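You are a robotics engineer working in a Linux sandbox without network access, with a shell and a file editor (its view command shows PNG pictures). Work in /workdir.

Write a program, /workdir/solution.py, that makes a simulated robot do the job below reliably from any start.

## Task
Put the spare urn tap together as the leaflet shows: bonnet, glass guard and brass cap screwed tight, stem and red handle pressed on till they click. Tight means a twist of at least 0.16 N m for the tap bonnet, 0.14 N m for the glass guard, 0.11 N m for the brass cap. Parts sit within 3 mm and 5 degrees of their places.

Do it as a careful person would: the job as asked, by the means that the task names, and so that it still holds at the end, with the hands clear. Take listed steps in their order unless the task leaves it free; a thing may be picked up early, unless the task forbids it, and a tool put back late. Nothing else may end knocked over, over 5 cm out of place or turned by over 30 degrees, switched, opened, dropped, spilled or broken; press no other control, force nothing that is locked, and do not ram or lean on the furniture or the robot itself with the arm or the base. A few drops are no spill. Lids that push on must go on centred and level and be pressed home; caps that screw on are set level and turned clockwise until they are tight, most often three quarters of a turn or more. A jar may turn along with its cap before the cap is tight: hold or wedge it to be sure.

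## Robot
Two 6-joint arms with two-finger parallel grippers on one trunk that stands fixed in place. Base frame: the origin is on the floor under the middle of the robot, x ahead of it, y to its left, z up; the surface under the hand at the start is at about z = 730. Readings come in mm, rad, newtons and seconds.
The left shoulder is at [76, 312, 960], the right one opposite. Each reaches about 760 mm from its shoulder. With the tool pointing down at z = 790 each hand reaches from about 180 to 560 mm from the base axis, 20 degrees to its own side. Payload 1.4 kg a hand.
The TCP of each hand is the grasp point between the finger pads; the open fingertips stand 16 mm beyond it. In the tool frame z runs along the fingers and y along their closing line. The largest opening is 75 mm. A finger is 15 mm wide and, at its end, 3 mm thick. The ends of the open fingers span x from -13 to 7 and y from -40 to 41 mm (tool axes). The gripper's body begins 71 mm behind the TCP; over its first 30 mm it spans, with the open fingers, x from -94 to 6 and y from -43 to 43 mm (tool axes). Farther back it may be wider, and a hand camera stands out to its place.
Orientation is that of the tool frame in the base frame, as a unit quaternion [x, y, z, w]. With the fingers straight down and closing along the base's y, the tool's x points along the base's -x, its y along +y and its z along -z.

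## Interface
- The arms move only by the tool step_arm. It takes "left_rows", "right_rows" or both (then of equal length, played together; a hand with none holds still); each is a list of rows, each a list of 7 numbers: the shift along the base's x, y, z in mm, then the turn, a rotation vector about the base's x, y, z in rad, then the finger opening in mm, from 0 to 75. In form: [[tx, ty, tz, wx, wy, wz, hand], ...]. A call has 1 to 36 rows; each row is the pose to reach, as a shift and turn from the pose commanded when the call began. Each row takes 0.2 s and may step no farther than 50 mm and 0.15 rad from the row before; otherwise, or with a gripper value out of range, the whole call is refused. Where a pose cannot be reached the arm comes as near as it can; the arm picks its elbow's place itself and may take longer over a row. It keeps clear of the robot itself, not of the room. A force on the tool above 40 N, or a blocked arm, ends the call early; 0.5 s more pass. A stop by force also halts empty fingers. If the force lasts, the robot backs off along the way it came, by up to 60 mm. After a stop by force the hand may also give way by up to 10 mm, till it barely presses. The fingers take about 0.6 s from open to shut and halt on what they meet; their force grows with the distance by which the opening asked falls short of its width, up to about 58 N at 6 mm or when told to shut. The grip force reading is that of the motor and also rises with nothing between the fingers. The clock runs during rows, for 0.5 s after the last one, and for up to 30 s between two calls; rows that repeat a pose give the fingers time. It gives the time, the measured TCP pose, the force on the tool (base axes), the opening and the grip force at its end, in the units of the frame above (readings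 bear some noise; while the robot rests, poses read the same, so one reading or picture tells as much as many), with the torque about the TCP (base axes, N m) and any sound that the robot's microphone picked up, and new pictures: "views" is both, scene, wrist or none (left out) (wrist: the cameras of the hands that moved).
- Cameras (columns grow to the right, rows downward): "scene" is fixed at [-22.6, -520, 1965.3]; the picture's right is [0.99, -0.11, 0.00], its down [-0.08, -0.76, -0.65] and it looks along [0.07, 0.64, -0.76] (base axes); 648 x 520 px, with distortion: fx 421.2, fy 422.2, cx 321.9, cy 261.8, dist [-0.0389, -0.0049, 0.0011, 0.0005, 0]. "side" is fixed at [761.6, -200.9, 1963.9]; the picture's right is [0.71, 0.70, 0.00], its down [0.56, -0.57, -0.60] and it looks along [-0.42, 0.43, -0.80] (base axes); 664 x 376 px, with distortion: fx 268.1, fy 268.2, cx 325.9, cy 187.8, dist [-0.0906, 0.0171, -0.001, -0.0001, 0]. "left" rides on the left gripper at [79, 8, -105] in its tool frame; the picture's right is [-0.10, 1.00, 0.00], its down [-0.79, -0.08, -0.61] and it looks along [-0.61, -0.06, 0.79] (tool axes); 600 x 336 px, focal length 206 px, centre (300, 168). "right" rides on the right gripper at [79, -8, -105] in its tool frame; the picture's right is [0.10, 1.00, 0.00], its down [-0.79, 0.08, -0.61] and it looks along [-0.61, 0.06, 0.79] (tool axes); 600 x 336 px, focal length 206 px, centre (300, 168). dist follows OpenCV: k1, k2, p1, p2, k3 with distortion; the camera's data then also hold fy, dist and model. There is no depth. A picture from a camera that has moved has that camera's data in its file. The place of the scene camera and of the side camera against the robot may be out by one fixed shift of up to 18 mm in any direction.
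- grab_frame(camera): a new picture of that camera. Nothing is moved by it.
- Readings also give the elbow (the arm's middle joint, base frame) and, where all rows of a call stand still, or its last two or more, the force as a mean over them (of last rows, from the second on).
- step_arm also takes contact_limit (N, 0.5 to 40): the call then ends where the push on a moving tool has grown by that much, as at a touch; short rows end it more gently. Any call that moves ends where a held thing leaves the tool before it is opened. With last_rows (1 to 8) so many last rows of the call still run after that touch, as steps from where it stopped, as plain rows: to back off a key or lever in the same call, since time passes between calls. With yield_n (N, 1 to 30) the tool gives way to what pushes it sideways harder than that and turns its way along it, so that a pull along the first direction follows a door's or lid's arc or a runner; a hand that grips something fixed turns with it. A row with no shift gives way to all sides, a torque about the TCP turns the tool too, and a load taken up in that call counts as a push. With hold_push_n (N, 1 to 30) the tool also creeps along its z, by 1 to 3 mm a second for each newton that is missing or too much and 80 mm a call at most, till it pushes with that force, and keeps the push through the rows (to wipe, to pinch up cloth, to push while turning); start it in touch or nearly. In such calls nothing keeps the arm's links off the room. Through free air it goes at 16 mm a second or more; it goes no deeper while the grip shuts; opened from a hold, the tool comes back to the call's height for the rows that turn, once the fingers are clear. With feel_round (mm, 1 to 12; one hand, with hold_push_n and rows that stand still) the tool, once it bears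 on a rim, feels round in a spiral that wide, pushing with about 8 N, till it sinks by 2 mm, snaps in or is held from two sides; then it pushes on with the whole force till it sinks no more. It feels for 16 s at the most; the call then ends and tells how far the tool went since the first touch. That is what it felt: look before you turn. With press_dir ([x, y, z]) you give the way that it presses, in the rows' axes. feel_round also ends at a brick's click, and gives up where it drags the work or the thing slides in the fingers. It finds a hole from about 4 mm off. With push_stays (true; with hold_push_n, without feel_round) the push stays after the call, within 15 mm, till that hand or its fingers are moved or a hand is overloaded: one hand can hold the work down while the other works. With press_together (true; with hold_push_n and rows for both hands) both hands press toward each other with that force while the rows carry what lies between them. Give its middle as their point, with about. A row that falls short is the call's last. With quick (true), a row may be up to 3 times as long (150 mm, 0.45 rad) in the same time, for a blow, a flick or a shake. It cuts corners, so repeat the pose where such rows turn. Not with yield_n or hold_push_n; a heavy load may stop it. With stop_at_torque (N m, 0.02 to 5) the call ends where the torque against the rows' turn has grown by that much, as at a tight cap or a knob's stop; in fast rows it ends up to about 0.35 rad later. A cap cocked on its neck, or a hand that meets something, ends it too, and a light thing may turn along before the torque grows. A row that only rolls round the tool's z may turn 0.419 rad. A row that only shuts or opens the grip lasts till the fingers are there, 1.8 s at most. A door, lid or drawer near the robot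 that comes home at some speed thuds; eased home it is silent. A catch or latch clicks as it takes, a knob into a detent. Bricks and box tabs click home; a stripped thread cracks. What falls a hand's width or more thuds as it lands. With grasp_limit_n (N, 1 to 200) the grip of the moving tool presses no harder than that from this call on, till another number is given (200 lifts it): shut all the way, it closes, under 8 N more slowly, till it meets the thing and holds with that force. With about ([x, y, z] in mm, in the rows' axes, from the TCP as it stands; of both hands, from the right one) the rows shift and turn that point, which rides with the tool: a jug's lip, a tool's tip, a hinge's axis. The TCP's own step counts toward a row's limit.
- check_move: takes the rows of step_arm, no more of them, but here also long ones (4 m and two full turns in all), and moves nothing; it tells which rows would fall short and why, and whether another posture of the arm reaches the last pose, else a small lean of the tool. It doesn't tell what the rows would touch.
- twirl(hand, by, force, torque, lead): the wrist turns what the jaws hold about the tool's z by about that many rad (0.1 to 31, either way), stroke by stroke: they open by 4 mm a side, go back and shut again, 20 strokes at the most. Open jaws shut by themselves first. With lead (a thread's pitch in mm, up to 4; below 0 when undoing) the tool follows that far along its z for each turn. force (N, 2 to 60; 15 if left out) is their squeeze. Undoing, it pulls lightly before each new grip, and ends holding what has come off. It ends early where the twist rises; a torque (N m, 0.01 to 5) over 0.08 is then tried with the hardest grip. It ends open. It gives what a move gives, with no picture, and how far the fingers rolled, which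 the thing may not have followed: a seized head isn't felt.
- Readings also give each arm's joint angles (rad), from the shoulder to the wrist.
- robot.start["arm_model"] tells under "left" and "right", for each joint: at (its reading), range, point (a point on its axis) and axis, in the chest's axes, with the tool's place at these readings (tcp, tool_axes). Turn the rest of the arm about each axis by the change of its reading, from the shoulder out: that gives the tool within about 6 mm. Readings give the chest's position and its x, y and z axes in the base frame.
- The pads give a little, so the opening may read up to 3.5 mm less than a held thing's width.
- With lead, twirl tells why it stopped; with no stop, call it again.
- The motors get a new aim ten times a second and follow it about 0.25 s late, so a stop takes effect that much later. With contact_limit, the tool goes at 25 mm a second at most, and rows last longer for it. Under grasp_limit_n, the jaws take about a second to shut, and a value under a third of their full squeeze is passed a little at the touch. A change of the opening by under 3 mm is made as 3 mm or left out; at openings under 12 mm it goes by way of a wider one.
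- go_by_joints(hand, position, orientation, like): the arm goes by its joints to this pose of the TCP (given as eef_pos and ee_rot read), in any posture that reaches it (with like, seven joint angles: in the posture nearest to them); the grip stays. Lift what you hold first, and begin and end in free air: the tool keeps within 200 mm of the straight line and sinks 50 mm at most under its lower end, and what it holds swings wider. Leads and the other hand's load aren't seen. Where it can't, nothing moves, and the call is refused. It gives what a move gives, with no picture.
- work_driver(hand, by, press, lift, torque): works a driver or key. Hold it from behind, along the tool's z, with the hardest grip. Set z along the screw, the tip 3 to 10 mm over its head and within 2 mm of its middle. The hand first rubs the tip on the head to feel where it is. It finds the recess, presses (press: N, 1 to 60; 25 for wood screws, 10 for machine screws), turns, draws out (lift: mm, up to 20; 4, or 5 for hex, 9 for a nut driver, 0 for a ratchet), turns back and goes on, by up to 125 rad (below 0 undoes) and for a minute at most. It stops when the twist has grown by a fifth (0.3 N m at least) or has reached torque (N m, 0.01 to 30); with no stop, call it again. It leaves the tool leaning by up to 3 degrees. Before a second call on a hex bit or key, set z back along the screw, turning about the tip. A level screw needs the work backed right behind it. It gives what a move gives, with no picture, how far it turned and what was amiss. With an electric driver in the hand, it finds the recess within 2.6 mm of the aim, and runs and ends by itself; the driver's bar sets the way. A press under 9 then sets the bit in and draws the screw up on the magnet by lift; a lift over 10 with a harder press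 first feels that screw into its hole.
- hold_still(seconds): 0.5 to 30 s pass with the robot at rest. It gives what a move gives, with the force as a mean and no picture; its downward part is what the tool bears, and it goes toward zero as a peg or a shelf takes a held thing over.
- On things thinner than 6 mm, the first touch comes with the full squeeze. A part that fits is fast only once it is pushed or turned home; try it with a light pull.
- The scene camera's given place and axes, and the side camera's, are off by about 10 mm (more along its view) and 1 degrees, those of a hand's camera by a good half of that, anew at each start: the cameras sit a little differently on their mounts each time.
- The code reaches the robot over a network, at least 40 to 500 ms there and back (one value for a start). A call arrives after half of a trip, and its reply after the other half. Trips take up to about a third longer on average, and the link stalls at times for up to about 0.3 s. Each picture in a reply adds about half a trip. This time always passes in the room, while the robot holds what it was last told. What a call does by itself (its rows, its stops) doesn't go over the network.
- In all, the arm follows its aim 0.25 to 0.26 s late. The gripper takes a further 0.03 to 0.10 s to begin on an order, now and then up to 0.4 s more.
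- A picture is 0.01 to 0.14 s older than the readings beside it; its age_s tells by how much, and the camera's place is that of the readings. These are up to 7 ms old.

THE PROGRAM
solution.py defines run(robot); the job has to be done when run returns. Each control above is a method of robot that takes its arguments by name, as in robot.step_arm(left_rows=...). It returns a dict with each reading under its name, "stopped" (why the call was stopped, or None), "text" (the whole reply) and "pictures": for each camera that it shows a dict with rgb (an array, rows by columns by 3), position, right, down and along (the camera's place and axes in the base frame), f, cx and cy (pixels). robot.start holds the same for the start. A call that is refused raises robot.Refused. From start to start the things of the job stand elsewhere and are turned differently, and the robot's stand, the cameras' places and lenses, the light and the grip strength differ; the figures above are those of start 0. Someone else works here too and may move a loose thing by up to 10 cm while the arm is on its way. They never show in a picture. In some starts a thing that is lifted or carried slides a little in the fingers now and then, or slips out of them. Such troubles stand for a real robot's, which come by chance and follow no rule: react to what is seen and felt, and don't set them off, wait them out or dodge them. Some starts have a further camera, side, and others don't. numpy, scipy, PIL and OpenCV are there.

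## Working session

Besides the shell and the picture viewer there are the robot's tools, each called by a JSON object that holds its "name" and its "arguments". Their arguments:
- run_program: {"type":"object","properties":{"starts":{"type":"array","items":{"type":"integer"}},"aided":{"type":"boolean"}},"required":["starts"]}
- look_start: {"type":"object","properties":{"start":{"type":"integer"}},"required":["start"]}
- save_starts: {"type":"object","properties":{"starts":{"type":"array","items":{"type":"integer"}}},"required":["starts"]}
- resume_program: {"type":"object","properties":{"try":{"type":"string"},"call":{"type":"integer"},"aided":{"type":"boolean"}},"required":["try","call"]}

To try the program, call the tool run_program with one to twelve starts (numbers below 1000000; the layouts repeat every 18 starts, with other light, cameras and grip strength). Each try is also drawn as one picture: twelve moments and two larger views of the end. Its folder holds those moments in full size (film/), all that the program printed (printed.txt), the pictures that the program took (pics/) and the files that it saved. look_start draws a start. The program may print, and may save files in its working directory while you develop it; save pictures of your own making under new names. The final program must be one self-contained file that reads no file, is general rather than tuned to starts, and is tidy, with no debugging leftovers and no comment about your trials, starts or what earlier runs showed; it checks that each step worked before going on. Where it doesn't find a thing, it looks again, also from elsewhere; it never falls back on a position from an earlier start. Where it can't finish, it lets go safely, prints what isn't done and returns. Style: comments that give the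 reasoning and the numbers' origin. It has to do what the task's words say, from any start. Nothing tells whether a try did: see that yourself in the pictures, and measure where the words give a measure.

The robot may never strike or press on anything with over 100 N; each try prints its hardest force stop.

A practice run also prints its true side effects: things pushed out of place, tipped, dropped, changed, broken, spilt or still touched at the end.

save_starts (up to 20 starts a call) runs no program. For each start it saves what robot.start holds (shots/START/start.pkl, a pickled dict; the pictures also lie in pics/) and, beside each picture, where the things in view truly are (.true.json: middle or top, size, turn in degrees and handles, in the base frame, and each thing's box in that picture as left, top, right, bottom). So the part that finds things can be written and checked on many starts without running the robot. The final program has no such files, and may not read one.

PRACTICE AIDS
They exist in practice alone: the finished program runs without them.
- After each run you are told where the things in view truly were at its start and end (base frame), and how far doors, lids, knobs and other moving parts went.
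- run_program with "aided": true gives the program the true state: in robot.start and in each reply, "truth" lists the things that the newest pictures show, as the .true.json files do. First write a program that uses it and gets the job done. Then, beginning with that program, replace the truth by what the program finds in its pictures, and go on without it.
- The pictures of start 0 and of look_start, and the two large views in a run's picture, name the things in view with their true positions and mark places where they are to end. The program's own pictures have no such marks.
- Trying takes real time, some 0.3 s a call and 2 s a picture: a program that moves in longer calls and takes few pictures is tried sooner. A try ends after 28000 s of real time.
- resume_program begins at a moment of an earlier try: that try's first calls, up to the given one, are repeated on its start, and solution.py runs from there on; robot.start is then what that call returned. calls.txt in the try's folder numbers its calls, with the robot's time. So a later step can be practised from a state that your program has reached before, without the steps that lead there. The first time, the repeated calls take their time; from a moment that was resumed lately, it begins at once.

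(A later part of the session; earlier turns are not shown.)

```bash
cd /workdir && ls -la . src exp && wc -l src/* exp/* && cat build.sh
```

```text
.:
total 116
drwxr-xr-x 10 agent agent  4096 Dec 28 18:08 .
drwxr-xr-x 22 root  root   4096 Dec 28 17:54 ..
drwxr-xr-x  2 agent agent  4096 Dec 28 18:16 __pycache__
-rwxr-xr-x  1 agent agent   336 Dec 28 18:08 build.sh
drwxr-xr-x  2 agent agent  4096 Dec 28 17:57 cal
-rw-r--r--  1 agent agent  3694 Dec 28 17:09 dev.py
drwxr-xr-x  2 agent agent  4096 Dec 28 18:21 exp
-rw-r--r--  1 agent agent   807 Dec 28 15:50 mont.py
drwxr-xr-x  2 agent agent  4096 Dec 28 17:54 pics
drwxr-xr-x 24 agent agent  4096 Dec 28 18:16 runs
drwxr-xr-x 20 agent agent  4096 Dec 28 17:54 shots
-rw-r--r--  1 agent agent 56995 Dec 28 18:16 solution.py
drwxr-xr-x  2 agent agent  4096 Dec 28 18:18 src
drwxr-xr-x  3 agent agent  4096 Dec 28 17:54 start0
-rw-r--r--  1 agent agent  1186 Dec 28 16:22 tools.py

exp:
total 76
drwxr-xr-x  2 agent agent 4096 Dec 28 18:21 .
drwxr-xr-x 10 agent agent 4096 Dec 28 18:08 ..
-rw-r--r--  1 agent agent 1787 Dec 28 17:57 cams_all.py
-rw-r--r--  1 agent agent 3368 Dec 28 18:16 devlib.py
-rw-r--r--  1 agent agent 1096 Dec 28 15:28 e1.py
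-rw-r--r--  1 agent agent 2118 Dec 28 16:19 e2.py
-rw-r--r--  1 agent agent  890 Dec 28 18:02 e3.py
-rw-r--r--  1 agent agent   87 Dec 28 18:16 e4.py
-rw-r--r--  1 agent agent 1669 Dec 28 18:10 e5.py
-rw-r--r--  1 agent agent 2068 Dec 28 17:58 errmodel.py
-rw-r--r--  1 agent agent  848 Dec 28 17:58 learn_board.py
-rw-r--r--  1 agent agent 2294 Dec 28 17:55 learn_fingers.py
-rw-r--r--  1 agent agent 3444 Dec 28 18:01 learn_parts.py
-rw-r--r--  1 agent agent 2867 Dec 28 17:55 learn_stand.py
-rw-r--r--  1 agent agent 3775 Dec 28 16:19 lib0.py
-rw-r--r--  1 agent agent 1196 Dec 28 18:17 offline.py
-rw-r--r--  1 agent agent 1288 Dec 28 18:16 survey0.py
-rw-r--r--  1 agent agent  875 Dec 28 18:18 t_detect.py
-rw-r--r--  1 agent agent  597 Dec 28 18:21 t_show.py

src:
total 80
drwxr-xr-x  2 agent agent  4096 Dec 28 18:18 .
drwxr-xr-x 10 agent agent  4096 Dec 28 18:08 ..
-rw-r--r--  1 agent agent  6350 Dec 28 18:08 a_geom.py
-rw-r--r--  1 agent agent  4415 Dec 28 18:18 b_shapes.py
-rw-r--r--  1 agent agent 13675 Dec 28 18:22 c_vision.py
-rw-r--r--  1 agent agent  4853 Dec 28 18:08 d_kinematics.py
-rw-r--r--  1 agent agent  4797 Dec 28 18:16 e_world.py
-rw-r--r--  1 agent agent  8803 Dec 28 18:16 f_arm.py
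-rw-r--r--  1 agent agent 10783 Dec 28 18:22 g_bench.py
  166 src/a_geom.py
   94 src/b_shapes.py
  257 src/c_vision.py
   85 src/d_kinematics.py
  111 src/e_world.py
  186 src/f_arm.py
  205 src/g_bench.py
   22 exp/cams_all.py
   55 exp/devlib.py
   24 exp/e1.py
   35 exp/e2.py
   22 exp/e3.py
    2 exp/e4.py
   27 exp/e5.py
   31 exp/errmodel.py
   13 exp/learn_board.py
   33 exp/learn_fingers.py
   40 exp/learn_parts.py
   40 exp/learn_stand.py
   71 exp/lib0.py
   23 exp/offline.py
   19 exp/survey0.py
   13 exp/t_detect.py
   10 exp/t_show.py
 1584 total
#!/bin/bash
# ./build.sh exp/eN.py  -> experiment;   ./build.sh -> final
cd /workdir
if [ -n "$1" ]; then for f in src/[a-y]_*.py exp/devlib.py "$@"; do cat $f; echo; echo; done > solution.py
else for f in src/*.py; do cat $f; echo; echo; done | sed -e :a -e '/^\n*$/{$d;N;ba' -e '}' > solution.py; fi
python3 -m py_compile solution.py
```

```bash
cd /workdir && cat src/a_geom.py src/b_shapes.py
```

```text
from functools import cached_property, lru_cache
from itertools import product

import cv2
import numpy as np
from scipy.linalg import block_diag
from scipy.spatial import ConvexHull
from scipy.spatial.transform import Rotation

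# ----------------------------------------------------------------------------------------------
# Geometry. Lengths are in mm. A pose is a 4x4 matrix; a twist is a shift and a rotation vector
# in base axes, about the origin of the pose that it moves.
# ----------------------------------------------------------------------------------------------
DEG = np.pi / 180
X, Y, Z = np.eye(3)
norm = np.linalg.norm


def unit(v):
    return v / max(norm(v), 1e-12)


def turn(vector):
    return cv2.Rodrigues(np.asarray(vector, float))[0]


def turn_of(matrix):
    return Rotation.from_matrix(matrix[:3, :3]).as_rotvec()


def angle(a, b):
    return np.arctan2(norm(np.cross(a, b)), np.dot(a, b))


def wrap(a, period=2 * np.pi):
    return (a + period / 2) % period - period / 2


def heading(v):
    return np.arctan2(v[1], v[0])


def swing(a, b):
    """The shortest rotation that takes direction a to direction b."""
    axis = np.cross(a, b)
    if norm(axis) < 1e-9:
        axis = np.cross(a, X if abs(a[0]) < 0.9 else Y)
    return turn(unit(axis) * angle(a, b))


def pose(place=(0, 0, 0), axes=np.eye(3)):
    T = np.eye(4)
    T[:3, :3], T[:3, 3] = axes, place
    return T


def inv(T):
    return pose(-T[:3, :3].T @ T[:3, 3], T[:3, :3].T)


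def carry(T, points):
    return np.asarray(points, float) @ T[:3, :3].T + T[:3, 3]


def moved(T, twist):
    return pose(T[:3, 3] + twist[:3], turn(twist[3:]) @ T[:3, :3])


def shifted(T, shift):
    return pose(T[:3, 3] + shift, T[:3, :3])


def turned_about(T, point, rotation):
    return pose(point + rotation @ (T[:3, 3] - point), rotation @ T[:3, :3])


def twist_to(A, B):
    """The twist that takes pose A to pose B."""
    return np.r_[B[:3, 3] - A[:3, 3], turn_of(B[:3, :3] @ A[:3, :3].T)]


def lever(offset):
    """Restates a twist about a point that lies at offset from its present one."""
    M = np.eye(6)
    M[:3, 3:] = np.cross(np.eye(3), offset).T
    return M


def spread(shift, rotation, axes=np.eye(3)):
    """Six twists, as columns: one standard deviation (mm, degrees) along and about the axes."""
    return np.kron(np.eye(2), axes) * np.r_[np.ones(3) * shift, np.ones(3) * rotation * DEG]


def box(xs, ys, zs):
    return np.array([(x, y, z) for x in xs for y in ys for z in zs], float)


def lathe(profile, at=(0, 0), sides=28):
    """Corners of a convex turned solid, from (height, radius) pairs."""
    a = np.arange(sides) * 2 * np.pi / sides
    grow = 2 / (1 + np.cos(np.pi / sides))  # the polygon straddles the circle
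    return np.vstack([np.c_[at[0] + r * grow * np.cos(a), at[1] + r * grow * np.sin(a), 0 * a + z]
                      for z, r in profile])


class Shape:
    """A thing's form as a union of convex solids, each given as (material, corners).

    mouths are the rims of holes, as (x, y, z, radius, +1 or -1 for facing up or down)."""

    def __init__(self, solids, mouths=()):
        self.solids = solids
        self.materials = sorted({material for material, _ in solids})
        self.corners = np.vstack([corners for _, corners in solids])
        self.radius = norm(self.corners, axis=1).max()
        planes, ends, faces, kinds, owners = [], [], [], [], []
        for number, (material, corners) in enumerate(solids):
            hull = ConvexHull(corners)
            planes.append(np.unique(hull.equations.round(5), axis=0))
            for k in range(3):
                first, second = hull.equations[:, :3], hull.equations[hull.neighbors[:, k], :3]
                real = (hull.neighbors[:, k] > np.arange(len(first))) & (
                    (first * second).sum(1) < 1 - 1e-7)
                ends.append(corners[np.delete(hull.simplices, k, axis=1)[real]])
                faces.append(np.stack([first[real], second[real]], 1))
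                kinds += [self.materials.index(material)] * real.sum()
                owners += [number] * real.sum()
        self.planes = np.vstack(planes).astype(np.float32)
        self.first_plane = np.cumsum([0] + [len(p) for p in planes[:-1]])
        faces = np.vstack(faces)
        sharp = (faces[:, 0] * faces[:, 1]).sum(1) < np.cos(55 * DEG)
        for x, y, z, radius, up in mouths:
            ring = lathe([(z, radius)], (x, y))
            ends.append(np.stack([ring, np.roll(ring, 1, 0)], 1))
            faces = np.vstack([faces, np.tile(up * Z, (len(ring), 2, 1))])
            sharp = np.r_[sharp, np.ones(len(ring), bool)]
            kinds += kinds[-1:] * len(ring)
            owners += [owners[-1] + 1] * len(ring)
        self.ends, self.faces, self.sharp = np.vstack(ends), faces, sharp
        self.kinds, self.owners = np.array(kinds), np.array(owners)

    def first_hit(self, eye, points):
        """How far along the way from the eye to each point the shape is met (1: at the point)."""
        gap = -(self.planes[:, :3] @ eye.astype(np.float32) + self.planes[:, 3])
        rate = self.planes[:, :3] @ (points - eye).astype(np.float32).T
        reach = gap[:, None] / np.where(rate == 0, np.float32(1e-9), rate)
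        enter = np.maximum.reduceat(np.where(rate < 0, reach, 0), self.first_plane)
        leave = np.minimum.reduceat(np.where(rate < 0, np.inf, reach), self.first_plane)
        return np.where(enter < leave, enter, np.inf).min(0)

    def distance(self, points):
        """A lower bound of each point's distance from the shape; negative inside it."""
        height = self.planes[:, :3] @ points.astype(np.float32).T + self.planes[:, 3:]
        return np.maximum.reduceat(height, self.first_plane).min(0)

    @cached_property
    def skin(self):
        """Points on the shape's surface, about 4 mm apart."""
        points = []
        for _, corners in self.solids:
            for a, b, c in corners[ConvexHull(corners).simplices]:
                steps = int(max(norm(b - a), norm(c - a), norm(c - b)) / 3) + 2
                u, v = np.mgrid[0:1:steps * 1j, 0:1:steps * 1j].reshape(2, -1, 1)
                points.append((a + u * (b - a) + v * (c - a))[(u + v)[:, 0] < 1.001])
        points = np.vstack(points)
        return points[np.unique((points / 4).round(), axis=0, return_index=True)[1]]
# ----------------------------------------------------------------------------------------------
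# The shapes of the gripper and of the things of the job, measured in hand camera pictures
# ----------------------------------------------------------------------------------------------
TABLE = 730.0

# Sections of a finger, tip first: z, front x, back x, and the y beyond half the opening of its
# front inner, front outer and back edge.
FINGER = [(16, 4.4, -5.9, 0.1, 2.7, 0.1), (11, 4.6, -11.4, 0.3, 3.6, 0.0),
          (-11.2, 5.3, -30.6, 0.9, 7.0, 0.8), (-22, 5.6, -40.2, 2.0, 11.1, 1.5),
          (-40, 6.2, -55.6, 4.0, 18.0, 2.4), (-53.6, 6.7, -78, 5.5, 23.0, 3.8),
          (-62.3, 6.9, -92, 6.0, 23.1, 6.0)]


def finger_solids(opening):
    solids = []
    for side in (1, -1):
        sections = [np.array([(x, side * (opening / 2 + y), z) for x, y in
                              ((front, inner), (front, outer), (back, rear), (back, rear + 1.2))])
                    for z, front, back, inner, outer, rear in FINGER]
        solids += [("finger", np.vstack(pair)) for pair in zip(sections, sections[1:])]
    carriage = box((-10, 6.5), (opening / 2 - 34.5, opening / 2 + 22), (-69.3, -63.6))
    return solids + [("finger", carriage)]


PALM = ("finger", box((-94, 10), (-62, 62), (-101, -69)))


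@lru_cache(maxsize=None)
def gripper(opening):
    """What a hand's own camera sees of it."""
    return Shape(finger_solids(opening) + [PALM])


@lru_cache(maxsize=None)
def bulk(opening):
    """All of a hand that could touch something: fingers, body, wrist motors and camera."""
    return Shape(finger_solids(opening) + [
        ("finger", box((-94, 10), (-45, 45), (-101, -69))),
        ("finger", lathe([(-215, 36), (-101, 36)], (-44, 0), sides=8)),
        ("finger", box((0, 79), (-14, 14), (-125, -95))),
        ("finger", box((57, 101), (-30, 30), (-130, -92)))])


def along_y(corners, height):
    return corners[:, [0, 2, 1]] + height * Z


# The stand's origin is on the table under the middle of its plate; its wall is toward +y.
TAP_NECK = np.array([0, -34.9, 85.7])
GLASS_NECK = np.array([0, 19.2, 89.8])
STAND = Shape([
    ("green", box((-69.8, 69.8), (-60.7, 60.7), (0.2, 12.7))),
    ("green", box((-29.4, 29.4), (45.6, 52.6), (12, 77))),
    ("brass", along_y(lathe([(38.2, 13.5), (60, 13.5)], sides=16), 55.7)),
    ("chrome", along_y(lathe([(-35, 8.7), (67.1, 8.7)], sides=16), 55.7)),
    ("chrome", lathe([(47.7, 13.6), (74.4, 13.6)], TAP_NECK)),
    ("chrome", lathe([(73, 12.7), (85.6, 12.7)], TAP_NECK)),
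    ("chrome", lathe([(69.4, 15.2), (79.4, 15.2)], GLASS_NECK)),
    ("chrome", lathe([(78, 11.4), (89.7, 11.4)], GLASS_NECK))])
BOARD_TOP = 8.0
BOARD = ("blue", box((-99.8, 99.8), (-79.8, 79.8), (0.2, BOARD_TOP - 0.2)))
TUBE_CUP = np.array([-45, -40, BOARD_TOP])


def peg(x, y, radius, top):
    return "blue", lathe([(BOARD_TOP - 1, radius), (top, radius)], (x, y), sides=12)


BOARDS = [Shape([BOARD, peg(-55, 40, 9, 20), peg(0, -5, 3.7, 14), peg(55, 40, 3.7, 14)]),
          Shape([BOARD, peg(*TUBE_CUP[:2], 10.5, 28)])]


def rounded(x, y, low, high, r):
    return np.vstack([box((-x, x), (r - y, y - r), (low + r, high - r)),
                      box((r - x, x - r), (-y, y), (low + r, high - r)),
                      box((r - x, x - r), (r - y, y - r), (low, high))])


# Each part's origin is at its middle, and its z points up once it is fitted.
PARTS = {
    "seat": Shape([("white", lathe([(-14, 6.5), (-9.6, 10.4), (14, 10.4)]))],
                  [(0, 0, 14, 4.3, 1)]),
    "stem": Shape([("black", lathe([(-28.5, 3.8), (28.5, 3.8)], sides=16)),
                   ("black", lathe([(-12.2, 7.85), (-9, 7.85)]))]),
    "spring": Shape([("chrome", lathe([(-7.7, 6.8), (7.7, 6.8)]))]),
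    "bonnet": Shape([("black", lathe([(-20, 17.5), (-0.4, 17.5), (5, 13)])),
                     ("black", lathe([(4, 12.6), (17.5, 11.8), (20, 9.2)]))]),
    "handle": Shape([("red", lathe([(-28, 7.85), (-10.5, 7.85)])),
                     ("red", rounded(8.6, 6.2, -11.5, 28, 1.5))]),
    "bush": Shape([("orange", lathe([(-6.9, 9.6), (6.9, 9.9)]))]),
    "tube": Shape([("glass", lathe([(-45, 6.5), (45, 6.5)]))]),
    "guard": Shape([("chrome", lathe([(-48.5, 15.5), (-34.6, 15.5), (-31, 12.5)])),
                    ("chrome", lathe([(-32, 12.5), (38, 12.5), (48.5, 12)]))]),
    "cap": Shape([("brass", lathe([(-8, 15.6), (6.5, 15.6), (8, 14.5)]))])}
```

```bash
cd /workdir && cat src/c_vision.py src/d_kinematics.py src/e_world.py
```

```text
# ----------------------------------------------------------------------------------------------
# Pictures, and the fitting of known shapes to the edges in them
# ----------------------------------------------------------------------------------------------
def ramp(value, low, high):
    return np.clip((value - low) / (high - low), 0, 1)


def sample(image, uv):
    uv = uv.astype(np.float32)
    return cv2.remap(image, uv[..., 0], uv[..., 1], cv2.INTER_LINEAR,
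                     borderMode=cv2.BORDER_REPLICATE)


class View:
    """One picture of a hand's camera, with the pose that it was taken from."""

    def __init__(self, picture, T):
        self.T, self.f = T, picture["f"]
        self.centre = np.array([picture["cx"], picture["cy"]]) - 0.5
        rgb = np.asarray(picture["rgb"], np.float32)
        self.size = np.array(rgb.shape[1::-1])
        self.image = cv2.GaussianBlur(rgb, (0, 0), 0.6) / self.grey_of(rgb)
        self.screens = []  # (shape, pose) of what may hide things in this picture
        self.maps = {}

    @staticmethod
    def grey_of(rgb):
        """The colour of the grey table, which shows this camera's cast and brightness."""
        pixels = cv2.blur(rgb, (5, 5))[2::4, 2::4].reshape(-1, 3) + 1
        pixels = pixels[pixels.max(1) < 1.45 * pixels.min(1)]
        light = pixels.sum(1)
        bright = pixels[light >= np.percentile(light, 60)]
        return np.median(bright, 0).astype(np.float32)

    def project(self, points):
        local = (points - self.T[:3, 3]) @ self.T[:3, :3]
        return self.centre + self.f * local[..., :2] / np.maximum(local[..., 2:], 1)

    def ray(self, uv):
        flat = (np.asarray(uv, float) - self.centre) / self.f
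        return np.concatenate([flat, np.ones_like(flat[..., :1])], -1) @ self.T[:3, :3].T

    def on_level(self, uv, z):
        ray = self.ray(uv)
        return self.T[:3, 3] + ray * (z - self.T[2, 3]) / np.minimum(ray[..., 2:], -1e-3)

    def within(self, uv, margin):
        return ((uv >= margin) & (uv <= self.size - 1 - margin)).all(-1)

    def overlap(self, shape, T, other, place):
        """Whether two shapes' bounding balls meet as seen from here."""
        a, b = T[:3, 3] - self.T[:3, 3], place[:3, 3] - self.T[:3, 3]
        sines = np.array([shape.radius / norm(a), other.radius / norm(b)])
        return sines.max() > 0.95 or angle(a, b) < np.arcsin(sines).sum()

    def open_to(self, points):
        """Whether each point is in the picture and behind none of the screens."""
        eye = self.T[:3, 3]
        clear = self.within(self.project(points), 2) & ((points - eye) @ self.T[:3, 2] > 20)
        for screen, place in self.screens:
            if clear.any():
                back = inv(place)
                clear[clear] = screen.first_hit(carry(back, eye), carry(back, points[clear])) > 1
        return clear

    @cached_property
    def tones(self):
        """Per pixel: brightness (the lit table is 1), warmth log(r/b) and greenness."""
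        r, g, b = cv2.split(cv2.GaussianBlur(self.image, (0, 0), 0.5) + 0.06)
        return (r + g + b) / 3 - 0.06, np.log(r / b), np.log(g * g / (r * b)) / 2

    @cached_property
    def on_board(self):
        """1 where a board lies behind the pixel."""
        mask = np.zeros(self.image.shape[:2], np.uint8)
        for shape, T in self.screens:
            if shape in BOARDS:
                corners = carry(T, shape.solids[0][1])
                if ((corners - self.T[:3, 3]) @ self.T[:3, 2]).min() > 10:
                    outline = cv2.convexHull((16 * self.project(corners)).astype(np.int32))
                    cv2.fillConvexPoly(mask, outline, 1, shift=4)
        return cv2.erode(mask, None, iterations=2).astype(np.float32)

    @cached_property
    def against_table(self):
        """Per pixel: how much brighter (as a share) and warmer it is than the table around."""
        light, warm, green = self.tones
        table = (light > 0.4) & (abs(warm) < 0.15) & (abs(green) < 0.04) & (self.on_board == 0)
        table = cv2.erode(table.astype(np.float32), None, iterations=2)
        share = cv2.blur(table, (71, 71)) + 0.01
        level = (cv2.blur(table * light, (71, 71)) + 0.01) / share
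        return light / level - 1, cv2.GaussianBlur(warm, (0, 0), 1) - cv2.blur(
            table * warm, (71, 71)) / share

    @cached_property
    def gradient(self):
        """The steepest colour change at each pixel, per pixel, as its two components."""
        dx, dy = (cv2.Sobel(self.image, cv2.CV_32F, 1 - k, k, scale=1 / 8) for k in (0, 1))
        xx, yy, xy = (dx * dx).sum(2), (dy * dy).sum(2), (dx * dy).sum(2)
        way = np.arctan2(2 * xy, xx - yy) / 2
        return np.dstack([np.cos(way), np.sin(way)]) * np.sqrt(xx + yy)[..., None]

    def likeness(self, material):
        """For each pixel, from 0 to 1, how well its colour suits the material."""
        if material not in self.maps:
            self.maps[material] = self.rate(material, *self.tones).astype(np.float32)
        return self.maps[material]

    def rate(self, material, light, warm, green):
        """The limits lie between the tones of each material and those of table and boards."""
        neutral = ramp(-abs(warm), -0.6, -0.3)
        if material == "blue":
            return ramp(-warm, 0.3, 0.6)
        if material == "green":
            return (ramp(-light, -1.0, -0.8) * ramp(-abs(warm), -0.4, -0.25)
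                    * ramp(green, 0.018, 0.06))
        if material == "finger":
            return ramp(-light, -0.7, -0.25) * neutral
        if material == "black":
            return ramp(-light, -0.6, -0.2) * neutral * ramp(-green, -0.07, -0.02)
        if material == "white":  # a little brighter and creamier than the table
            lift, tint = self.against_table
            return ramp(light, 0.3, 0.5) * ramp(-abs(warm), -0.4, -0.15) * np.maximum(
                self.on_board, ramp(tint + lift / 5, 0.015, 0.06))
        if material == "brass":
            return ramp(warm, 0.15, 0.7) * ramp(green, 0.0, 0.1)
        if material == "red":
            return ramp(warm, 0.1, 0.6) * ramp(-green, 0.02, 0.12)
        if material == "orange":
            return ramp(warm, 0.1, 0.7) * ramp(-green, -0.02, 0.04)
        if material == "glass":
            return (ramp(light, 0.45, 0.7) * ramp(green, 0.025, 0.07) * ramp(warm, -0.7, -0.4)
                    * ramp(-warm, -0.15, 0))
        # Chrome is less blue than a board, and bluer or more streaky than the table.
        streaks = cv2.morphologyEx(norm(self.gradient, axis=2), cv2.MORPH_CLOSE, np.ones((5, 5)))
        streaks = ramp(cv2.erode(streaks, None, iterations=2), 0.015, 0.05)
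        return ramp(warm, -0.7, -0.4) * ramp(-warm, -0.4, -0.2) * ramp(-abs(green), -0.1, -0.05) * (
            np.maximum.reduce([self.on_board, streaks, ramp(-self.against_table[1], 0.04, 0.11)]))


class Edges:
    """Points along those edges of a shape at pose T that a view can see."""

    def __init__(self, shape, T, view, most=260, creases=True):
        eye = carry(inv(T), view.T[:3, 3])
        front = np.einsum("ejk,ek->ej", shape.faces, eye - shape.ends[:, 0]) > 0
        rim = front[:, 0] != front[:, 1]
        ahead = (carry(inv(view.T) @ T, shape.ends)[..., 2] > 15).all(1)
        chosen = np.flatnonzero(ahead & (rim | (front[:, 0] & shape.sharp & creases)))
        ends = view.project(carry(T, shape.ends[chosen]))
        run = ends[:, 1] - ends[:, 0]
        length = norm(run, axis=1) + 1e-9
        total = np.cumsum(length)
        self.step = max(1.5, length.sum() / most)
        marks = np.arange(self.step / 2, length.sum() - 1e-6, self.step)
        k = np.searchsorted(total, marks)
        edge = chosen[k]
        back = ((total[k] - marks) / length[k])[:, None]
        points = shape.ends[edge, 1] * (1 - back) + shape.ends[edge, 0] * back
        out = np.cross(shape.ends[edge, 1] - shape.ends[edge, 0], points - eye)
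        out *= (np.sign((out * shape.faces[edge].sum(1)).sum(1) + 1e-9)
                / (norm(out, axis=1) + 1e-9))[:, None]
        hit = shape.first_hit(eye, points + 0.3 * out)
        depth = norm(points - eye, axis=1)
        outer = np.isinf(hit)
        # Where two solids merely abut, their end faces give no edge in the picture.
        buried = shape.distance(points + 0.2 * shape.faces[edge, 0] - 0.1 * shape.faces[edge, 1]
                                ) < 0
        buried |= shape.distance(points + 0.2 * shape.faces[edge, 1] - 0.1 * shape.faces[edge, 0]
                                 ) < 0
        keep = ((1 - hit) * depth < 1.5) & ~buried & (outer | creases)
        self.outline = (keep & outer).sum() * self.step
        world, out = carry(T, points), out @ T[:3, :3].T
        uv = view.project(world)
        keep &= view.within(uv, 3)
        for screen, place in view.screens:
            if screen is not shape and keep.any() and view.overlap(shape, T, screen, place):
                back = inv(place)
                for side in (-2.5, 2.5):  # pixels: an edge needs a little room on both sides
                    beside = world[keep] + out[keep] * (side * depth[keep, None] / view.f)
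                    keep[keep] = screen.first_hit(carry(back, view.T[:3, 3]),
                                                  carry(back, beside)) > 1
        self.points, self.uv, self.outer = world[keep], uv[keep], outer[keep]
        self.kinds, self.owners = shape.kinds[edge[keep]], shape.owners[edge[keep]]
        normal = out[keep] @ view.T[:3, :2]
        self.normals = normal / (norm(normal, axis=1, keepdims=True) + 1e-9)
        self.shape, self.view = shape, view

    def measure(self, reach):
        """Offset (px, outward) and strength (0 to 1) of the best picture edge near each point."""
        view, half = self.view, int(2 * reach) + 5
        offsets = np.arange(-half, half + 1) / 2
        line = self.uv[:, None] + offsets[:, None] * self.normals[:, None]
        along = self.normals[:, None, ::-1] * [1, -1]
        colour = sum(sample(view.image, line + s * along) for s in (-1, 0, 1)) / 3
        steep = norm(colour[:, 2:] - colour[:, :-2], axis=2)
        like = np.zeros(line.shape[:2])
        least = np.zeros((len(line), 1))
        for kind in np.unique(self.kinds):
            material, these = self.shape.materials[kind], self.kinds == kind
            like[these] = sample(view.likeness(material), line[these])
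            least[these] = 0.5 if material in ("chrome", "white", "glass") else 0.04
        inside, outside = like[:, :-8], like[:, 8:]
        before, mid, after = steep[:, 2:-4], steep[:, 3:-3], steep[:, 4:-2]
        suits = np.where(self.outer[:, None], least + (1 - least) * ramp(inside - outside, 0, 0.35),
                         0.6 * np.maximum(inside, outside))
        strength = suits * mid ** 2 / (mid ** 2 + 0.07 ** 2) * ((mid >= before) & (mid > after))
        merit = strength * mid ** 0.3 * np.exp(-0.5 * (offsets[4:-4] / (0.7 * reach)) ** 2)
        at = np.arange(len(line)), merit.argmax(1)
        bend = np.minimum(before[at] - 2 * mid[at] + after[at], -1e-9)
        return (offsets[4:-4][at[1]] + np.clip((before[at] - after[at]) / bend / 4, -0.3, 0.3),
                strength[at])

    def slopes(self, origin):
        """How each point's offset changes with a twist of the shape about origin."""
        view = self.view
        local = (self.points - view.T[:3, 3]) @ view.T[:3, :3]
        rate = np.c_[self.normals, -(self.normals * local[:, :2]).sum(1) / local[:, 2]]
        rate = (rate * view.f / local[:, 2:]) @ view.T[:3, :3].T
        return np.c_[rate, np.cross(self.points - origin, rate)]


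class Fit:
    """The pose of a shape that best explains the edges in some views.

    prior and doubt (columns of twists) say where it is expected. reaches are the distances in
    pixels over which edges are sought, round by round. The results are T; support, the share
    of the visible outline that lies on picture edges; seen, the visible share of the outline;
    and information, the inverse covariance that the pictures alone give."""

    def __init__(self, shape, views, prior, doubt, start=None, reaches=(5, 3, 2, 1.5, 1.5),
                 most=260):
        self.T = prior if start is None else start
        self.support, self.seen, self.good = 0.0, 0.0, False
        stiffness = np.linalg.inv(doubt @ doubt.T + np.diag([1e-4] * 3 + [1e-8] * 3))
        for reach in reaches:
            H, g, found, visible, whole = np.zeros((6, 6)), np.zeros(6), 0.0, 1e-9, 1e-9
            for view in views:
                edges = Edges(shape, self.T, view, most, creases=reach <= 3)
                whole += edges.outline
                if len(edges.uv) < 6:
                    continue
                offset, strength = edges.measure(reach)
                J = edges.slopes(self.T[:3, 3])
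                # Edge errors are about 0.4 px and hang together over some 6 px of outline.
                weight = strength * min(1, edges.step / 6) / 0.4 ** 2
                weight /= (1 + (offset / (0.6 * reach)) ** 2) ** 2
                H += J.T @ (J * weight[:, None])
                g += J.T @ (weight * offset)
                found += (strength * np.exp(-0.5 * offset ** 2))[edges.outer].sum() * edges.step
                visible += edges.outer.sum() * edges.step
            trust = min(1, (2 / reach) ** 2)
            step = np.linalg.solve(trust * H + stiffness,
                                   trust * g + stiffness @ twist_to(self.T, prior))
            self.T = moved(self.T, step)
            self.support, self.seen = found / visible, visible / whole
            self.information, self.pull = H, g - H @ step
# ----------------------------------------------------------------------------------------------
# Kinematics. The numbers are those of robot.start["arm_model"], with the joints counted about
# +z, +y, +y, +y, +z and +x of the arm stretched out ahead.
# ----------------------------------------------------------------------------------------------
UPPER_ARM, FOREARM = np.array([0, 0, 264.0]), np.array([245.0, 0, 60])
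SHOULDER_OUT, WRIST_LINK, WRIST_TO_TCP = 20.0, 74.0, np.array([44, 0, 166.25])
TOOL_AT_REST = np.array([[0, 0, 1.0], [0, 1, 0], [-1, 0, 0]])
JOINT_LOW = np.array([-2.5, -1.53, 0.03, -1.535, -1.535, -2.059])
JOINT_HIGH = np.array([2.5, 2.059, 3.05, 1.535, 1.535, 2.059])
ECCENTRIC = np.array([0.45, 0.45, 0.45, 0.15, 0.15, 0.15])  # degrees, once per turn of a joint


def facing(azimuth, tilt=0.0, roll=0.0):
    """Tool axes: fingers down, raised by tilt toward azimuth, with the camera under them."""
    return turn(azimuth * Z) @ turn(-tilt * Y) @ np.diag([-1.0, 1, -1]) @ turn(roll * Z)


class Chain:
    def __init__(self, base):
        self.base = base
        # The readings are truest with the tool pointing down ahead of the shoulder.
        self.usual = self.joint_twists(self.solve(pose(base + [400, 0, -130], facing(0))))[0]
        self.usual[3:] = 0

    def forward(self, q):
        """The tool's pose, and a point on and the direction of each joint's axis."""
        links = (SHOULDER_OUT * X, UPPER_ARM, FOREARM, WRIST_LINK * X, 0 * X, 0 * X)
        R, p, points, axes = np.eye(3), self.base, [], []
        for value, axis, link in zip(q - [0, 0, np.pi / 2, 0, 0, 0], (Z, Y, Y, Y, Z, X), links):
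            points.append(p)
            axes.append(R @ axis)
            R = R @ turn(value * axis)
            p = p + R @ link
        R = R @ TOOL_AT_REST
        return pose(p + R @ WRIST_TO_TCP, R), np.array(points), np.array(axes)

    def solve(self, T, strict=True):
        """Joint angles for one tool pose or a stack of them; NaN where it is out of reach."""
        wrist = T[..., :3, 3] - T[..., :3, :3] @ WRIST_TO_TCP - self.base
        swivel = np.arctan2(wrist[..., 1], wrist[..., 0])
        c, s = np.cos(swivel)[..., None], np.sin(swivel)[..., None]
        R = T[..., :3, :3] @ TOOL_AT_REST.T
        out, side, up = c * R[..., 0, :] + s * R[..., 1, :], c * R[..., 1, :] - s * R[..., 0, :], \
            R[..., 2, :]
        pitch = np.arctan2(-up[..., 0], out[..., 0])
        yaw, roll = np.arcsin(np.clip(side[..., 0], -1, 1)), np.arctan2(-side[..., 2], side[..., 1])
        r = np.hypot(wrist[..., 0], wrist[..., 1]) - SHOULDER_OUT - WRIST_LINK * np.cos(pitch)
        z = wrist[..., 2] + WRIST_LINK * np.sin(pitch)
        a, b = norm(UPPER_ARM), norm(FOREARM)
        cosine = (r * r + z * z - a * a - b * b) / (2 * a * b)
        bend = np.arccos(np.where(abs(cosine) < 1, cosine, np.nan if strict else np.sign(cosine)))
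        shoulder = np.arctan2(r, z) - np.arctan2(b * np.sin(bend), a + b * np.cos(bend))
        elbow = bend + np.arctan2(FOREARM[2], FOREARM[0])
        return np.stack([swivel, shoulder, elbow, pitch - shoulder - elbow + np.pi / 2, yaw, roll],
                        -1)

    @staticmethod
    def room(q):
        """The least angle left to a joint's end, or to an elbow too straight to steer by."""
        low = np.maximum(JOINT_LOW, [-9, -9, 0.55, -9, -1.3, -9])
        high = np.minimum(JOINT_HIGH, [9, 9, 2.8, 9, 1.3, 9])
        return np.nan_to_num(np.minimum(q - low, high - q).min(-1), nan=-1.0)

    def joint_twists(self, q):
        """The tool's twist for one degree at each joint, and the hand's weight on each joint."""
        T, points, axes = self.forward(q)
        weight_at = points[4] + 50 * T[:3, 2]
        load = (np.cross(weight_at - points, -Z) * axes).sum(1) / [1, 400, 400, 100, 100, 100]
        return np.c_[np.cross(axes, T[:3, 3] - points), axes].T * DEG, load

    def error_twists(self, T):
        """The ways in which the true tool may be off its reading T, as columns of twists.

        Each column is one standard deviation (mm, degrees) of what the cameras measure on arms
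        of this kind."""
        q = self.solve(T, strict=False)
        joints, load = self.joint_twists(q)
        return np.c_[
            joints * [0.1, 0.1, 0.1, 1, 1, 1],  # a joint's zero is off
            (joints - self.usual) * [0.05, 0.3, 0.3, 2.4, 0.7, 0.8],  # ditto, but the TCP is true
            (joints * load)[:, 1:5] * [0.8, 0.4, 0.3, 0.9],  # sag under the hand's weight
            (joints * np.tanh(10 * load))[:, 3:5] * [1.1, 0.3],  # play, taken up by that weight
            joints * np.sin(q) * ECCENTRIC, joints * np.cos(q) * ECCENTRIC,
            spread(1.2, 0.3, T[:3, :3]),  # the gripper's seat on the wrist
            lever(T[:3, 3] - self.base) @ spread([0.5, 0.5, 3], 0.7)]  # the arm's, at the table
# ----------------------------------------------------------------------------------------------
# What is known about the bench. The readings of the arms are off by up to 20 mm and 6 degrees,
# so one Kalman filter estimates those errors together with the poses of all things.
# ----------------------------------------------------------------------------------------------
class World:
    def __init__(self):
        self.mean, self.cov = np.zeros(0), np.zeros((0, 0))
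        self.things = []

    def claim(self, count):
        """Room in the state for more unknowns, each with a deviation of 1."""
        first = len(self.mean)
        self.mean = np.r_[self.mean, np.zeros(count)]
        self.cov = block_diag(self.cov, np.eye(count))
        return slice(first, first + count)

    def fade(self, slot, kept, doubt):
        """Keeps only a share of what is known of six unknowns, and adds new doubt to them."""
        self.mean[slot] *= kept
        self.cov[slot] *= kept
        self.cov[:, slot] *= kept
        self.cov[slot, slot] += doubt @ doubt.T

    @staticmethod
    def between(thing, other):
        """How the twist of a thing against another depends on the state."""
        return thing.slopes - lever(thing.T[:3, 3] - other.T[:3, 3]) @ other.slopes

    def doubt(self, thing, other):
        J = self.between(thing, other)
        values, vectors = np.linalg.eigh(J @ self.cov @ J.T)
        return vectors * np.sqrt(np.maximum(values, 0))

    def fit(self, thing, view, start=None):
        """Fits a thing in a view, seeking as widely as its doubt asks for."""
        doubt = self.doubt(thing, view.camera)
        wander = np.hypot(norm(doubt[:3].T @ view.T[:3, :2], 2),
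                          norm(doubt[3:], 2) * thing.shape.radius)
        pixels = 2.5 * wander * view.f / norm(thing.place - view.T[:3, 3])
        reaches = [r for r in (24, 17, 12, 9, 7, 5, 4) if r < pixels] + [3, 2, 1.5, 1.5]
        return Fit(thing.shape, [view], thing.T, doubt, start, reaches)

    def learn(self, thing, camera, fit):
        """Takes a fit into the state."""
        sight = thing.T[:3, 3] - camera.T[:3, 3]
        far, shape = norm(sight), thing.shape
        # Edges lie some 0.2 px off with light and blur. That tells most on the distance, which
        # comes from the size in the picture (f is 206 px).
        slim = np.ptp(shape.corners[:, 0]) / 2
        floor = spread([far / 800, far / 800, far * far / 1000 / slim],
                       0.08 + far / 12 / shape.radius, swing(Z, sight))
        damp = np.linalg.inv(np.eye(6) + fit.information @ floor @ floor.T)
        H = damp @ fit.information
        pull = damp @ (fit.pull + fit.information @ twist_to(thing.T, fit.T))
        J = self.between(thing, camera)
        shared = self.cov @ J.T
        gain = shared @ np.linalg.inv(np.eye(6) + H @ J @ shared)
        self.mean += gain @ pull
        self.cov -= gain @ H @ shared.T
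        self.cov = (self.cov + self.cov.T) / 2
        for each in self.things:
            each.local = moved(each.local, self.mean[each.slot])
            self.mean[each.slot] = 0


class Thing:
    """Something with an estimated pose T. It rides on its holder, or else stays in the room."""

    def __init__(self, world, name, shape):
        self.world, self.name, self.shape = world, name, shape
        self.slot = world.claim(6)
        self.holder, self.local, self.known = None, np.eye(4), False
        world.things.append(self)

    @property
    def T(self):
        return self.local if self.holder is None else self.holder.T @ self.local

    @property
    def place(self):
        return self.T[:3, 3]

    @property
    def own_axes(self):
        """Turns a twist in the holder's axes into one in the base's."""
        return np.eye(6) if self.holder is None else np.kron(np.eye(2), self.holder.T[:3, :3])

    @property
    def slopes(self):
        J = np.zeros((6, len(self.world.mean)))
        if self.holder is not None:
            J = lever(self.place - self.holder.place) @ self.holder.slopes
        J[:, self.slot] += self.own_axes
        return J

    def put(self, T, doubt, holder=None):
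        """Forgets where it was."""
        self.holder, self.known = holder, True
        self.local = T if holder is None else inv(holder.T) @ T
        self.world.fade(self.slot, 0, self.own_axes.T @ doubt)

    def loosen(self, doubt):
        """It may have moved by so much."""
        self.world.fade(self.slot, 1, self.own_axes.T @ doubt)

    def mark(self, other):
        """Stays where another thing is now, and shares its doubt."""
        J, cov = other.slopes, self.world.cov
        self.local, rows = other.T, J @ cov
        cov[self.slot], cov[:, self.slot] = rows, rows.T
        cov[self.slot, self.slot] = rows @ J.T
```

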